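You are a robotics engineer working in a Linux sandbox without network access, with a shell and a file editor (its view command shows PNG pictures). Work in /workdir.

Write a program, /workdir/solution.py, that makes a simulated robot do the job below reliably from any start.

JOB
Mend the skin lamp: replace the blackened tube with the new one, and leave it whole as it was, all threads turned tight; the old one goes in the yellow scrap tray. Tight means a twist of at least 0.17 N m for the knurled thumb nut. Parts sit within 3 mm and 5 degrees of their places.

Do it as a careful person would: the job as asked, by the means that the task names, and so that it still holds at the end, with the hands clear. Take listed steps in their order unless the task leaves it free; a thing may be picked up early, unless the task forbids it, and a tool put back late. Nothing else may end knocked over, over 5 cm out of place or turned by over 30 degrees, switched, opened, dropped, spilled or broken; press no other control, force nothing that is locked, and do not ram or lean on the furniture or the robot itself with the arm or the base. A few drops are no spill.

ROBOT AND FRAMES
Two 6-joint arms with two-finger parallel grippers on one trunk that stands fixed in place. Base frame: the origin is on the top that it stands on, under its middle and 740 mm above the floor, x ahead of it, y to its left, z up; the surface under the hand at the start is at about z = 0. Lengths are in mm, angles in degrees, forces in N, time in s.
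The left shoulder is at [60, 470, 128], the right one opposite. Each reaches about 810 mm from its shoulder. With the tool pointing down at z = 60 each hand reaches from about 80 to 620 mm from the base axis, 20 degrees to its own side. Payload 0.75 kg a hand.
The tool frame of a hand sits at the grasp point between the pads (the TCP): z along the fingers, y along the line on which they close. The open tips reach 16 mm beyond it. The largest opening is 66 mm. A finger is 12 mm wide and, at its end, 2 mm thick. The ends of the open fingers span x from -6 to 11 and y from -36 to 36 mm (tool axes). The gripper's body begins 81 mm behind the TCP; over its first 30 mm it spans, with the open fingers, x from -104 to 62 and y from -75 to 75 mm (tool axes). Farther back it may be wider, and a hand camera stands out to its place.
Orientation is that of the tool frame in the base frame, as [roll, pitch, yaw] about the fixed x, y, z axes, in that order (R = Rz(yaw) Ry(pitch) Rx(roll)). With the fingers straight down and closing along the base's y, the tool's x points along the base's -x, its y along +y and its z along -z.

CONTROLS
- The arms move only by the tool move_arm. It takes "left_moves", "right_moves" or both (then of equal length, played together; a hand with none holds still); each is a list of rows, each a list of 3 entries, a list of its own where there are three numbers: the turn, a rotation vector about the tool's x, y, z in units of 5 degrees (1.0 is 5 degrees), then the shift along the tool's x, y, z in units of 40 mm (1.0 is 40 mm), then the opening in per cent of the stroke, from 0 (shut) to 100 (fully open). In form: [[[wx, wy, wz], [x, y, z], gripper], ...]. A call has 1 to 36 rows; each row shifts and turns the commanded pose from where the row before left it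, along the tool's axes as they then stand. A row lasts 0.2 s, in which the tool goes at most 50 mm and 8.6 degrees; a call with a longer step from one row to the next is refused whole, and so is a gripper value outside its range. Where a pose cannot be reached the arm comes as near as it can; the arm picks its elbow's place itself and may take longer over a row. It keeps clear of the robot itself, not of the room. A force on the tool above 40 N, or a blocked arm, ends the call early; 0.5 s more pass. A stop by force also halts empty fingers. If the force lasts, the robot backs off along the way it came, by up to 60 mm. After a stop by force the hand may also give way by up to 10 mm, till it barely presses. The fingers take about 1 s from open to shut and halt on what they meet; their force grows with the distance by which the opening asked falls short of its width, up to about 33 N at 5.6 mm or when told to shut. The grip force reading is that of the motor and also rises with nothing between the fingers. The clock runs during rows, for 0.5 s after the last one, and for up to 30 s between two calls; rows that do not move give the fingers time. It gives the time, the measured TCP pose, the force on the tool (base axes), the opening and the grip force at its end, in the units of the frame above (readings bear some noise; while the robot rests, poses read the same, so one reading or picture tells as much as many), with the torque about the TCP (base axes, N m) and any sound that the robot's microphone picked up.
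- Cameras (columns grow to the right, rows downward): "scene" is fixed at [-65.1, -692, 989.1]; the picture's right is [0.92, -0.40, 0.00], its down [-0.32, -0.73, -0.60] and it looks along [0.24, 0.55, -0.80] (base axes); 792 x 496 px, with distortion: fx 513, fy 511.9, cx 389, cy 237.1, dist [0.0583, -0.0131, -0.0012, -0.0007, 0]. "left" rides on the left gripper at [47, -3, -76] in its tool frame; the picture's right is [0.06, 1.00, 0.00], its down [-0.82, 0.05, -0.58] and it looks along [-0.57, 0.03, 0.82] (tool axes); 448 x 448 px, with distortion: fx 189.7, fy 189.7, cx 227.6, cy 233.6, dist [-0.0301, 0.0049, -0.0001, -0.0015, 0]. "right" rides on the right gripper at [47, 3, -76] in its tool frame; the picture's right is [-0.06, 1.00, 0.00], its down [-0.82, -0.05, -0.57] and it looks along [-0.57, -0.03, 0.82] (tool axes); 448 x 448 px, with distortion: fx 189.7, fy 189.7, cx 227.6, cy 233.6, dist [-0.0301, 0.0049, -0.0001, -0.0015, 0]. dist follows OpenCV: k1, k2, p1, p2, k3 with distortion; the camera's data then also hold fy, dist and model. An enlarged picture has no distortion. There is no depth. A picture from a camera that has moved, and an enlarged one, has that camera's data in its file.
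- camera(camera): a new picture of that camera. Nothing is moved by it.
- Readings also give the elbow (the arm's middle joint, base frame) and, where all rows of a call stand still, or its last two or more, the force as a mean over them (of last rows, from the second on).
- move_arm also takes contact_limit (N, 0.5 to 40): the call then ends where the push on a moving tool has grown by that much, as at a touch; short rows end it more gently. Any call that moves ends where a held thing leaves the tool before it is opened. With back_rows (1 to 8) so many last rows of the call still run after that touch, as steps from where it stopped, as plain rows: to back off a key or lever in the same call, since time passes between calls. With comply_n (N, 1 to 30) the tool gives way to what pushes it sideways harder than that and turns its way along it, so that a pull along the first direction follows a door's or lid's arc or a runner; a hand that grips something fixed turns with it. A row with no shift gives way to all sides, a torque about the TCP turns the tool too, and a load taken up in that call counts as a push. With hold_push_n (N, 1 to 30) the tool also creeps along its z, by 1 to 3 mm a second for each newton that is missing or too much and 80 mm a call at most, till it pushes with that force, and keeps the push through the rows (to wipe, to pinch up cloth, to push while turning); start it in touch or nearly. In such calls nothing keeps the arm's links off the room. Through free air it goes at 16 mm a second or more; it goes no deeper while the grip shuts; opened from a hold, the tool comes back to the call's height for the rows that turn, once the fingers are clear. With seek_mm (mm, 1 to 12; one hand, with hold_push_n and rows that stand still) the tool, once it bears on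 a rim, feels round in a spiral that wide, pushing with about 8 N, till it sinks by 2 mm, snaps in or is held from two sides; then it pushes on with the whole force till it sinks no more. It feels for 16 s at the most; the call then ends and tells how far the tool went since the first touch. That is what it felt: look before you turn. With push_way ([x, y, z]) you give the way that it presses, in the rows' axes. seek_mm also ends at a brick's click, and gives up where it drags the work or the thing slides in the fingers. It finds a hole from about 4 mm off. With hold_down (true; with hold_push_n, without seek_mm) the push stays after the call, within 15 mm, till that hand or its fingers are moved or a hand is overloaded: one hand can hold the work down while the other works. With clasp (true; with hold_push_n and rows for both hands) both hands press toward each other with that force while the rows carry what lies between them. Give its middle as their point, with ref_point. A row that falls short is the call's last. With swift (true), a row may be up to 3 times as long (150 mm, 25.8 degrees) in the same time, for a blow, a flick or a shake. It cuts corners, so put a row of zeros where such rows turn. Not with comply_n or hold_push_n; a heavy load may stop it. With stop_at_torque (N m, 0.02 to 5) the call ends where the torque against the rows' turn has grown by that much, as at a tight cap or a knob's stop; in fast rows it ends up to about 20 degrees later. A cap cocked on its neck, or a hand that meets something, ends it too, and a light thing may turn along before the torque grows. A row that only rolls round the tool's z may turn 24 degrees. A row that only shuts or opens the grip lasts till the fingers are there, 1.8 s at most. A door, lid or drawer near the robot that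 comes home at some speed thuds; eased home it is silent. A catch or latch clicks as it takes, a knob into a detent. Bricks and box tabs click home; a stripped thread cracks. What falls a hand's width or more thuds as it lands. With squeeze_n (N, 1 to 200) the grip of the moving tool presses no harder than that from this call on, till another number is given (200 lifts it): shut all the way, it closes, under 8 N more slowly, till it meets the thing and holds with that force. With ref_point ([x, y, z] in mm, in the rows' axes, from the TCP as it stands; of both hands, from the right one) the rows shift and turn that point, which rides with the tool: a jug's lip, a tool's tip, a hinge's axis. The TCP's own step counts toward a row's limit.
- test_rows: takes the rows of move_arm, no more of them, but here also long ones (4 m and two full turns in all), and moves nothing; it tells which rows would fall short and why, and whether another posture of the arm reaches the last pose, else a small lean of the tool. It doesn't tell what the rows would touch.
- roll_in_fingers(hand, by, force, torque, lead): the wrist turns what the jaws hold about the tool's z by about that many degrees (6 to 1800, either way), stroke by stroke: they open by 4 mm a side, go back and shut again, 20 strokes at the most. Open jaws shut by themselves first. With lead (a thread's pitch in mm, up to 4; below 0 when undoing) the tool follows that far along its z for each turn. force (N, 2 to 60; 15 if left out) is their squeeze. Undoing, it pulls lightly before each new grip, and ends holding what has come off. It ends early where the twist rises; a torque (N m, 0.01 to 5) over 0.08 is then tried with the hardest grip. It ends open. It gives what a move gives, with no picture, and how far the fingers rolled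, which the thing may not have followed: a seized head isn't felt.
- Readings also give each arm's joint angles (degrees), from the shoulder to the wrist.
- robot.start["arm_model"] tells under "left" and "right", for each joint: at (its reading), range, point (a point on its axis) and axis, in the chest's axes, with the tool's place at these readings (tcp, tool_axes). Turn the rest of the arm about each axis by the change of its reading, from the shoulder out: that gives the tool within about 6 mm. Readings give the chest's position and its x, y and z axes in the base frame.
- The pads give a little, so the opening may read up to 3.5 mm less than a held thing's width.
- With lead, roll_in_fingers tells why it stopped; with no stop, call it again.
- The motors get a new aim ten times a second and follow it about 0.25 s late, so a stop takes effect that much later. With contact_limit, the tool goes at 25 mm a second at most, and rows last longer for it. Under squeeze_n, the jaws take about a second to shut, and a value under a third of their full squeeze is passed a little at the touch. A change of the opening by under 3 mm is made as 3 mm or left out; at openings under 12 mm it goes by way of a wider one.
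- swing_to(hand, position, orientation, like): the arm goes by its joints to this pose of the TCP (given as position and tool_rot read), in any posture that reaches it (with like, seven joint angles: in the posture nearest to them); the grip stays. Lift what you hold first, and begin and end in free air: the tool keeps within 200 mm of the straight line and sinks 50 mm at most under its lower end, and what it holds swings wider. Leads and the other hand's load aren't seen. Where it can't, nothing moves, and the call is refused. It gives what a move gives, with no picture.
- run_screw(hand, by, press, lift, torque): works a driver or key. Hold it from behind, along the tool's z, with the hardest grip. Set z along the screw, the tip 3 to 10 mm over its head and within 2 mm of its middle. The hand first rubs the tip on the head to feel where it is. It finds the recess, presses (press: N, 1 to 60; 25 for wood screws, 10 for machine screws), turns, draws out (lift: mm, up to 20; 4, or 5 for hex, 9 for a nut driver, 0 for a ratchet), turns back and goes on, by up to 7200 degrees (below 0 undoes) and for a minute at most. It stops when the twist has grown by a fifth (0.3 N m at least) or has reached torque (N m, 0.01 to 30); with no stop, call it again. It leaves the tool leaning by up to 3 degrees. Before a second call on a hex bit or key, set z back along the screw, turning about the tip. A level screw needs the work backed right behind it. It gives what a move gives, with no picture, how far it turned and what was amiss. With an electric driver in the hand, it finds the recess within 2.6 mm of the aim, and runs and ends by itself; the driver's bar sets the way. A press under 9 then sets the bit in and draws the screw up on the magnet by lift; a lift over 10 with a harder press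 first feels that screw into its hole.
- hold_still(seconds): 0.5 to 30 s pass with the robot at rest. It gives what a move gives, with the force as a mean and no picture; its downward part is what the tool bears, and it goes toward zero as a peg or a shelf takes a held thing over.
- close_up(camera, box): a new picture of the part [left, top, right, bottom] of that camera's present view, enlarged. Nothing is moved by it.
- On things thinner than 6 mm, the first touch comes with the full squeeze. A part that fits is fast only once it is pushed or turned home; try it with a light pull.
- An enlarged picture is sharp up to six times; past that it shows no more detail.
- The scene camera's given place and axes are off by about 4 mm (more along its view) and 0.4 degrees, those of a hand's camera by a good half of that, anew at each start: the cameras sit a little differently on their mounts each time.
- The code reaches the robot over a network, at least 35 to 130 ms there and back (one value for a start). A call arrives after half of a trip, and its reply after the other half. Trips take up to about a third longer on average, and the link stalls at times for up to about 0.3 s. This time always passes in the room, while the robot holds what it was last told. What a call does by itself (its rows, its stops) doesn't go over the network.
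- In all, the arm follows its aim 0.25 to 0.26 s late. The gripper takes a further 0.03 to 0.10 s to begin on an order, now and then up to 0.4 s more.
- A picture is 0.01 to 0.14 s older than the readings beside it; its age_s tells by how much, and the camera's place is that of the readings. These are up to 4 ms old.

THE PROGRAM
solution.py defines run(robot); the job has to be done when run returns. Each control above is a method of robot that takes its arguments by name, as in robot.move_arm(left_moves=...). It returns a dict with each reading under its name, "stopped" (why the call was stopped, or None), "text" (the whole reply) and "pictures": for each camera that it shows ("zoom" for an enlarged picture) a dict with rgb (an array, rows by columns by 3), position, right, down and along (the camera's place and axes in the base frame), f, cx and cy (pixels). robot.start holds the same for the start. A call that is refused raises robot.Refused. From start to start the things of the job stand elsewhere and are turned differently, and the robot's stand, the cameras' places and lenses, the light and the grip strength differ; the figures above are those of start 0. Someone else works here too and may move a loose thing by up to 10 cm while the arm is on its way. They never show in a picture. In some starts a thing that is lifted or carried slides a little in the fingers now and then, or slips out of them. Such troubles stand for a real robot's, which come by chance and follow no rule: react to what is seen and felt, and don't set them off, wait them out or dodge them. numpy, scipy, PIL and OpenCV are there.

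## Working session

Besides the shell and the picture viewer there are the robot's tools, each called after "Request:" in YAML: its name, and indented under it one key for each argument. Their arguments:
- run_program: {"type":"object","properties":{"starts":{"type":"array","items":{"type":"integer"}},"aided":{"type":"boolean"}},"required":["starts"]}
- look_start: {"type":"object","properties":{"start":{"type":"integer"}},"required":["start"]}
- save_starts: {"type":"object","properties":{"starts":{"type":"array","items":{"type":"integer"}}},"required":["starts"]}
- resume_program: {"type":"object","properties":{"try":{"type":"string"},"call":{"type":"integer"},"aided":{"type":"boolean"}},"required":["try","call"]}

Start 0 reads:
clock: 0.0
left_position: [394.8, 470.5, 202.7]
left_tool_rot: [179.9, -0.9, 179.9]
left_contact_force: [0.1, 1.1, 0.4]
left_moment: [-0.01, 0.04, 0.0]
left_width: 66.0
left_grasp_force: 0.1
left_joint angles: [-0.1, -3.8, 0.0, 99.4, -0.1, 85.4, -0.2]
left_elbow: [98.9, 470.0, 430.9]
right_position: [298.4, -390.7, 314.2]
right_tool_rot: [-179.7, -0.7, -179.9]
right_contact_force: [-0.9, 0.5, -0.2]
right_moment: [0.04, 0.04, 0.0]
right_width: 66.0
right_grasp_force: 0.1
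right_joint angles: [18.5, -17.7, 0.0, 91.8, -0.1, 106.7, 18.3]
right_elbow: [27.0, -480.9, 431.8]
chest position: [-0.1, 0.0, 128.1]
chest axes: [[1.0, 0.0, 0.0], [0.0, 1.0, 0.0], [0.0, 0.0, 1.0]]
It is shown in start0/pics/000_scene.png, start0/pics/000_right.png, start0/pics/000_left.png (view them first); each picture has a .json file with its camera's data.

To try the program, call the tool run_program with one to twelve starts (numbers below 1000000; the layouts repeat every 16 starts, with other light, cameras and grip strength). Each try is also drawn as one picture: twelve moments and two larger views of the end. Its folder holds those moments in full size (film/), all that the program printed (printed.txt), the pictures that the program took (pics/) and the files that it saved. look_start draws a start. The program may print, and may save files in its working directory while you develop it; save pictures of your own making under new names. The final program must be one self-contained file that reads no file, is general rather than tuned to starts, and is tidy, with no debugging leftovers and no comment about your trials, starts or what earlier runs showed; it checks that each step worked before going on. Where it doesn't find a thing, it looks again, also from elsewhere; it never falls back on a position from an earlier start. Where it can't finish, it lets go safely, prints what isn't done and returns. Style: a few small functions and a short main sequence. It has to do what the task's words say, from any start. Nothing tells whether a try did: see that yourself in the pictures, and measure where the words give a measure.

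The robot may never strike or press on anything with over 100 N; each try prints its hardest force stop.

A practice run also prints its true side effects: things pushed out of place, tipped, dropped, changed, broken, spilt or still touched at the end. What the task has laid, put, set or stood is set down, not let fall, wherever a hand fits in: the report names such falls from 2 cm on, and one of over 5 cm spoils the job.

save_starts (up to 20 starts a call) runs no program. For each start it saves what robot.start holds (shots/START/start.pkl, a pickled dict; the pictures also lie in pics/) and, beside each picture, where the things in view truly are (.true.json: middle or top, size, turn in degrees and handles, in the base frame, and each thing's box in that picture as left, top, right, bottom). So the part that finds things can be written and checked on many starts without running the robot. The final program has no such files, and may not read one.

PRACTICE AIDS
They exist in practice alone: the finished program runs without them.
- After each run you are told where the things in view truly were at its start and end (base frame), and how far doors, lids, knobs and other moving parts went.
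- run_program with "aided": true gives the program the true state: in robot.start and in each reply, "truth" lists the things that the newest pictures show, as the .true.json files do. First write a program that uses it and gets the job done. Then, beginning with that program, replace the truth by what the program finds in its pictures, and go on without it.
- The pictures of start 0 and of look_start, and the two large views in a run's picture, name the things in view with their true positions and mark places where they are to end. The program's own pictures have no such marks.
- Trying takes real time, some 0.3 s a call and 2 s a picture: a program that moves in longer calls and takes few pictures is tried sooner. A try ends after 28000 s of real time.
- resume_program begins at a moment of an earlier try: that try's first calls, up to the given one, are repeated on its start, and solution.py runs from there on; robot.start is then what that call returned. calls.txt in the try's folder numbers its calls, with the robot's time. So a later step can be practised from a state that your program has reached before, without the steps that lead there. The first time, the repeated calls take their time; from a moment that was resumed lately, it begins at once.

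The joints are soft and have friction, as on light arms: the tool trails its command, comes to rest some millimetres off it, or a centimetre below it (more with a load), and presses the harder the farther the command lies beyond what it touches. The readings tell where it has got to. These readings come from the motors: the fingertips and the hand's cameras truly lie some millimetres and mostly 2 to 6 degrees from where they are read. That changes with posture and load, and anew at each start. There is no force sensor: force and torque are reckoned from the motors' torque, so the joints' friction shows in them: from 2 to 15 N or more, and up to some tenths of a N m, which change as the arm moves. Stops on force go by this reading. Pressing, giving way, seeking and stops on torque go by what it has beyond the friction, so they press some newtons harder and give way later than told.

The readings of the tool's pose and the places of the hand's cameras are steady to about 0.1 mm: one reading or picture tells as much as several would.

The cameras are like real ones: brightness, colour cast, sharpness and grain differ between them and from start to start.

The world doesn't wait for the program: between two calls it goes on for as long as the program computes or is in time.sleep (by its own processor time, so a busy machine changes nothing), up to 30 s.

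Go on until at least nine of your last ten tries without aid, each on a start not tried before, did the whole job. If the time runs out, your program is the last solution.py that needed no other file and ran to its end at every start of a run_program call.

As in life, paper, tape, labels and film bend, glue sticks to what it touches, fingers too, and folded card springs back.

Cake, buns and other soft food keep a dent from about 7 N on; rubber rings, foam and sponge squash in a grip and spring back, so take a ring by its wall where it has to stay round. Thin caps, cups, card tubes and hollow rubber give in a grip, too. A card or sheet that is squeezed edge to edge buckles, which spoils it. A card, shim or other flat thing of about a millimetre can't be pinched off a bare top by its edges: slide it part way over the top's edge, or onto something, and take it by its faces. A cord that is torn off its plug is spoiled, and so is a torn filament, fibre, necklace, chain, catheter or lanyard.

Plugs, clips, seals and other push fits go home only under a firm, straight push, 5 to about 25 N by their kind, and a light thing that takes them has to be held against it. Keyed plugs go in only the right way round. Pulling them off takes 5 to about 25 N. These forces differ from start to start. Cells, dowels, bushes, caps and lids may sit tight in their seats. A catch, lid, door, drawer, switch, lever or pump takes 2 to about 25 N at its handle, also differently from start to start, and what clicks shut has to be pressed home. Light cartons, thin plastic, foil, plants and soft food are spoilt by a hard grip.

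```bash
cd /workdir && ls -laR . | head -50 && cat start0/pics/*.json; nproc; free -g; python3 -c "import cv2, scipy, numpy; print(cv2.__version__, scipy.__version__, numpy.__version__)"
```

```text
.:
total 16
drwxr-xr-x  4 agent agent 4096 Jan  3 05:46 .
drwxr-xr-x 22 root  root  4096 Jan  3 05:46 ..
drwxr-xr-x  2 agent agent 4096 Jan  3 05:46 pics
drwxr-xr-x  3 agent agent 4096 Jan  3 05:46 start0

./pics:
total 8
drwxr-xr-x 2 agent agent 4096 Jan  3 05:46 .
drwxr-xr-x 4 agent agent 4096 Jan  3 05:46 ..

./start0:
total 12
drwxr-xr-x 3 agent agent 4096 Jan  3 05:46 .
drwxr-xr-x 4 agent agent 4096 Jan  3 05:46 ..
drwxr-xr-x 2 agent agent 4096 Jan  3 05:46 pics

./start0/pics:
total 1076
drwxr-xr-x 2 agent agent   4096 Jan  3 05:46 .
drwxr-xr-x 3 agent agent   4096 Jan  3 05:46 ..
-rw-r--r-- 1 agent agent    274 Jan  1  1970 000_left.json
-rw-r--r-- 1 agent agent 247821 Jan  1  1970 000_left.png
-rw-r--r-- 1 agent agent    276 Jan  1  1970 000_right.json
-rw-r--r-- 1 agent agent 267731 Jan  1  1970 000_right.png
-rw-r--r-- 1 agent agent    274 Jan  1  1970 000_scene.json
-rw-r--r-- 1 agent agent 557203 Jan  1  1970 000_scene.png
{"position": [349.5, 466.8, 278.9], "right": [-0.0565, 0.9984, 0.0026], "down": [0.8259, 0.0453, 0.562], "along": [0.5611, 0.0339, -0.8271], "f": 189.7, "cx": 227.6, "cy": 233.6, "fy": 189.7, "dist": [-0.0301, 0.0049, -0.0001, -0.0015, 0], "model": "radial", "age_s": 0.069}{"position": [252.3, -387.8, 390.0], "right": [0.0598, 0.9982, -0.006], "down": [0.824, -0.0459, 0.5648], "along": [0.5634, -0.0387, -0.8253], "f": 189.7, "cx": 227.6, "cy": 233.6, "fy": 189.7, "dist": [-0.0301, 0.0049, -0.0001, -0.0015, 0], "model": "radial", "age_s": 0.069}{"position": [-65.1, -692.0, 989.1], "right": [0.915, -0.4035, 0.0], "down": [-0.3234, -0.7335, -0.5978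], "along": [0.2412, 0.547, -0.8016], "f": 513.0, "cx": 389.0, "cy": 237.1, "fy": 511.9, "dist": [0.0583, -0.0131, -0.0012, -0.0007, 0], "model": "radial", "age_s": 0.086}2
               total        used        free      shared  buff/cache   available
Mem:               3           0           3           0           0           3
Swap:              0           0           0
4.12.0 1.16.1 2.3.5
```

View /workdir/start0/pics/000_scene.png

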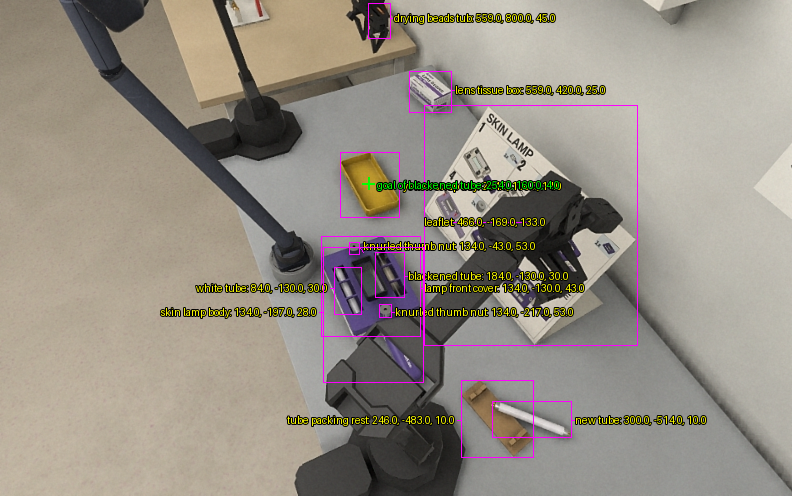

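View /workdir/start0/pics/000_right.png

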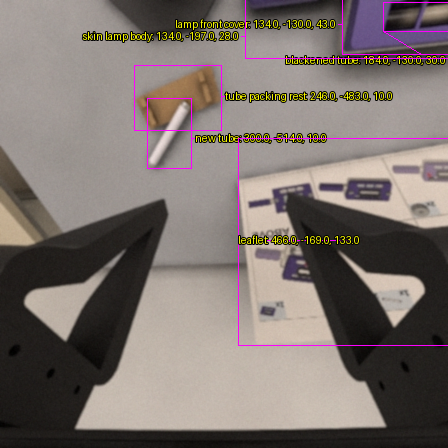

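View /workdir/start0/pics/000_left.png

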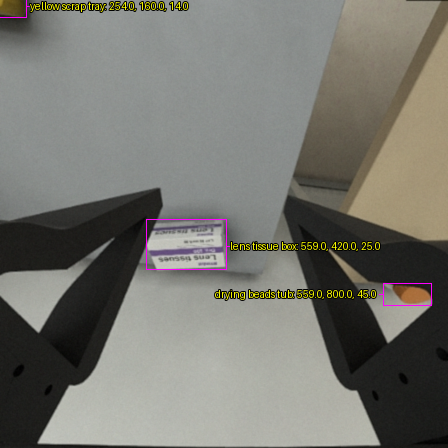

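Request:
save_starts:
  starts: [0,1,2,3,4,5,6,7,8,9,10,11,12,13,14,15]

```text
shots/0: start.pkl, pics/000_scene.true.json, pics/000_right.true.json, pics/000_left.true.json
shots/1: start.pkl, pics/000_scene.true.json, pics/000_right.true.json, pics/000_left.true.json
shots/2: start.pkl, pics/000_scene.true.json, pics/000_right.true.json, pics/000_left.true.json
shots/3: start.pkl, pics/000_scene.true.json, pics/000_right.true.json, pics/000_left.true.json
shots/4: start.pkl, pics/000_scene.true.json, pics/000_right.true.json, pics/000_left.true.json
shots/5: start.pkl, pics/000_scene.true.json, pics/000_right.true.json, pics/000_left.true.json
shots/6: start.pkl, pics/000_scene.true.json, pics/000_right.true.json, pics/000_left.true.json
shots/7: start.pkl, pics/000_scene.true.json, pics/000_right.true.json, pics/000_left.true.json
shots/8: start.pkl, pics/000_scene.true.json, pics/000_right.true.json, pics/000_left.true.json
shots/9: start.pkl, pics/000_scene.true.json, pics/000_right.true.json, pics/000_left.true.json
shots/10: start.pkl, pics/000_scene.true.json, pics/000_right.true.json, pics/000_left.true.json
shots/11: start.pkl, pics/000_scene.true.json, pics/000_right.true.json, pics/000_left.true.json
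shots/12: start.pkl, pics/000_scene.true.json, pics/000_right.true.json, pics/000_left.true.json
shots/13: start.pkl, pics/000_scene.true.json, pics/000_right.true.json, pics/000_left.true.json
shots/14: start.pkl, pics/000_scene.true.json, pics/000_right.true.json, pics/000_left.true.json
shots/15: start.pkl, pics/000_scene.true.json, pics/000_right.true.json, pics/000_left.true.json
```

```bash
cd /workdir && ls shots/0/pics; cat shots/0/pics/000_scene.true.json; python3 -c "
import pickle
d=pickle.load(open('shots/0/start.pkl','rb'))
for k,v in d.items():
    if k=='pictures':
        for c,p in v.items(): print(c,{a:(b if a!='rgb' else b.shape) for a,b in p.items()})
    else: print(k,v)
"
```

```text
000_left.json
000_left.png
000_left.true.json
000_right.json
000_right.png
000_right.true.json
000_scene.json
000_scene.png
000_scene.true.json
{"time_s": 0.0, "things": [{"name": "lamp front cover", "centre": [134.0, -130.0, 43.0], "size": [200.0, 152.0, 44.0], "yaw": -90.0, "tilt": 0, "foot_top_z": [22.0, 65.0], "box": [321, 236, 420, 336]}, {"name": "white tube", "centre": [84.0, -130.0, 30.0], "size": [148.0, 16.0, 16.0], "yaw": -90.0, "tilt": 0, "foot_top_z": [22.0, 38.0], "box": [334, 267, 361, 314]}, {"name": "new tube", "centre": [300.0, -514.0, 10.0], "size": [148.0, 16.0, 16.0], "yaw": 135.0, "tilt": 8, "foot_top_z": [-1.0, 22.0], "box": [492, 401, 571, 437]}, {"name": "knurled thumb nut", "centre": [134.0, -43.0, 53.0], "size": [25.0, 24.0, 16.0], "yaw": -90.0, "tilt": 0, "foot_top_z": [45.0, 61.0], "box": [349, 242, 359, 254]}, {"name": "knurled thumb nut", "centre": [134.0, -217.0, 53.0], "size": [25.0, 24.0, 16.0], "yaw": -90.0, "tilt": 0, "foot_top_z": [45.0, 61.0], "box": [379, 304, 391, 317]}, {"name": "blackened tube", "centre": [184.0, -130.0, 30.0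], "size": [148.0, 16.0, 16.0], "yaw": -90.0, "tilt": 0, "foot_top_z": [22.0, 38.0], "box": [375, 252, 404, 297]}, {"name": "yellow scrap tray", "top": [254.0, 160.0, 4.0], "size": [182.0, 82.0], "yaw": -90.0}, {"name": "lens tissue box", "centre": [559.0, 420.0, 25.0], "size": [120.0, 65.0, 50.0], "yaw": -79.0, "tilt": 0, "foot_top_z": [0.0, 50.0], "box": [409, 71, 451, 112]}, {"name": "tube packing rest", "centre": [246.0, -483.0, 10.0], "size": [140.0, 50.0, 20.0], "yaw": -77.0, "tilt": 0, "foot_top_z": [0.0, 20.0], "box": [461, 380, 533, 457]}, {"name": "leaflet", "centre": [466.0, -169.0, 133.0], "size": [420.0, 193.0, 265.0], "yaw": -83.0, "tilt": 0, "foot_top_z": [0.0, 265.0], "box": [424, 105, 637, 345]}, {"name": "yellow scrap tray", "centre": [254.0, 160.0, 14.0], "size": [190.0, 90.0, 28.0], "yaw": -90.0, "tilt": 0, "foot_top_z": [0.0, 28.0], "box": [340, 152, 399, 217]}, {"name": "drying beads tub", "centre": [559.0, 800.0, 45.0], "size": [72.0, 70.0, 90.0], "yaw": -102.0, "tilt": 0, "foot_top_z": [0.0, 90.0], "box": [368, 3, 390, 38]}, {"name": "skin lamp body", "centre": [134.0, -197.0, 28.0], "size": [335.0, 152.0, 56.0], "yaw": -90.0, "tilt": 0, "foot_top_z": [0.0, 56.0], "box": [323, 247, 423, 382]}]}stopped None
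text clock: 0.0
left_position: [394.8, 470.5, 202.7]
left_tool_rot: [179.9, -0.9, 179.9]
left_contact_force: [0.1, 1.1, 0.4]
left_moment: [-0.01, 0.04, 0.0]
left_width: 66.0
left_grasp_force: 0.1
left_joint angles: [-0.1, -3.8, 0.0, 99.4, -0.1, 85.4, -0.2]
left_elbow: [98.9, 470.0, 430.9]
right_position: [298.4, -390.7, 314.2]
right_tool_rot: [-179.7, -0.7, -179.9]
right_contact_force: [-0.9, 0.5, -0.2]
right_moment: [0.04, 0.04, 0.0]
right_width: 66.0
right_grasp_force: 0.1
right_joint angles: [18.5, -17.7, 0.0, 91.8, -0.1, 106.7, 18.3]
right_elbow: [27.0, -480.9, 431.8]
chest position: [-0.1, 0.0, 128.1]
chest axes: [[1.0, 0.0, 0.0], [0.0, 1.0, 0.0], [0.0, 0.0, 1.0]]
clock 0.0
left_position [394.8, 470.5, 202.7]
left_tool_rot [179.9, -0.9, 179.9]
left_contact_force [0.1, 1.1, 0.4]
left_moment [-0.01, 0.04, 0.0]
left_width 66.0
left_grasp_force 0.1
left_joint angles [-0.1, -3.8, 0.0, 99.4, -0.1, 85.4, -0.2]
left_elbow [98.9, 470.0, 430.9]
right_position [298.4, -390.7, 314.2]
right_tool_rot [-179.7, -0.7, -179.9]
right_contact_force [-0.9, 0.5, -0.2]
right_moment [0.04, 0.04, 0.0]
right_width 66.0
right_grasp_force 0.1
right_joint angles [18.5, -17.7, 0.0, 91.8, -0.1, 106.7, 18.3]
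right_elbow [27.0, -480.9, 431.8]
chest position [-0.1, 0.0, 128.1]
chest axes [[1.0, 0.0, 0.0], [0.0, 1.0, 0.0], [0.0, 0.0, 1.0]]
scene {'position': array([ -65.1, -692. ,  989.1]), 'right': array([ 0.915 , -0.4035,  0.    ]), 'down': array([-0.3234, -0.7335, -0.5978]), 'along': array([ 0.2412,  0.547 , -0.8016]), 'f': 513.0, 'cx': 389.0, 'cy': 237.1, 'fy': 511.9, 'dist': array([ 0.0583, -0.0131, -0.0012, -0.0007,  0.    ]), 'model': 'radial', 'age_s': 0.086, 'rgb': (496, 792, 3)}
right {'position': array([ 252.3, -387.8,  390. ]), 'right': array([ 0.0598,  0.9982, -0.006 ]), 'down': array([ 0.824 , -0.0459,  0.5648]), 'along': array([ 0.5634, -0.0387, -0.8253]), 'f': 189.7, 'cx': 227.6, 'cy': 233.6, 'fy': 189.7, 'dist': array([-0.0301,  0.0049, -0.0001, -0.0015,  0.    ]), 'model': 'radial', 'age_s': 0.069, 'rgb': (448, 448, 3)}
left {'position': array([349.5, 466.8, 278.9]), 'right': array([-0.0565,  0.9984,  0.0026]), 'down': array([0.8259, 0.0453, 0.562 ]), 'along': array([ 0.5611,  0.0339, -0.8271]), 'f': 189.7, 'cx': 227.6, 'cy': 233.6, 'fy': 189.7, 'dist': array([-0.0301,  0.0049, -0.0001, -0.0015,  0.    ]), 'model': 'radial', 'age_s': 0.069, 'rgb': (448, 448, 3)}
arm_model {'left': {'at': [-0.05, -3.83, 0.01, 99.35, -0.1, 85.4, -0.19], 'range': [[-175.0, 175.0], [-104.0, 70.0], [0.0, 0.0], [2.0, 178.0], [-175.0, 175.0], [-105.0, 126.0], [-175.0, 175.0]], 'point': [[60.0, 470.0, -48.0], [60.0, 470.0, 0.0], [60.0, 470.0, 0.0], [99.4, 470.0, 303.3], [298.5, 470.2, 284.1], [398.0, 470.3, 274.5], [396.3, 470.5, 169.7]], 'axis': [[0.0, 0.0, -1.0], [-0.0009, 1.0, 0.0], [0.0, 0.0, 0.0], [-0.0009, 1.0, 0.0], [-0.9954, -0.0009, 0.0963], [-0.0007, 1.0, 0.0017], [0.0161, -0.0017, 0.9999]], 'slides': [False, False, False, False, False, False, False], 'tcp': [394.9, 470.6, 74.7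], 'tool_axes': [[-0.9999, 0.0017, 0.0153], [0.0018, 1.0, 0.0017], [-0.0153, 0.0017, -0.9999]]}, 'right': {'at': [18.47, -17.72, 0.0, 91.84, -0.05, 106.68, 18.34], 'range': [[-175.0, 175.0], [-104.0, 70.0], [0.0, 0.0], [2.0, 178.0], [-175.0, 175.0], [-105.0, 126.0], [-175.0, 175.0]], 'point': [[60.0, -470.0, -48.0], [60.0, -470.0, 0.0], [60.0, -470.0, 0.0], [27.2, -481.0, 303.9], [209.7, -420.0, 358.6], [300.9, -389.6, 386.0], [299.5, -390.1, 281.3]], 'axis': [[0.0, 0.0, 1.0], [-0.3167, 0.9485, 0.0], [0.0, 0.0, 0.0], [-0.3167, 0.9485, 0.0], [0.9123, 0.3047, 0.2736], [-0.3165, 0.9486, -0.0009], [-0.0131, -0.0053, -0.9999]], 'slides': [False, False, False, False, False, False, False], 'tcp': [298.4, -390.6, 186.3], 'tool_axes': [[-0.9999, -0.0011, 0.0123], [-0.0011, 1.0, -0.0053], [-0.0123, -0.0053, -0.9999]]}}
```

```bash
cd /workdir && mkdir -p v && python3 -c "
import cv2, numpy as np
for g in range(4):
    ims=[cv2.imread(f'shots/{i}/pics/000_scene.png') for i in range(g*4,g*4+4)]
    for i,im in enumerate(ims): cv2.putText(im,str(g*4+i),(10,30),0,1,(0,0,255),2)
    cv2.imwrite(f'v/m{g}.png',np.vstack([np.hstack(ims[:2]),np.hstack(ims[2:])]))
"
```

```text
(no output)
```

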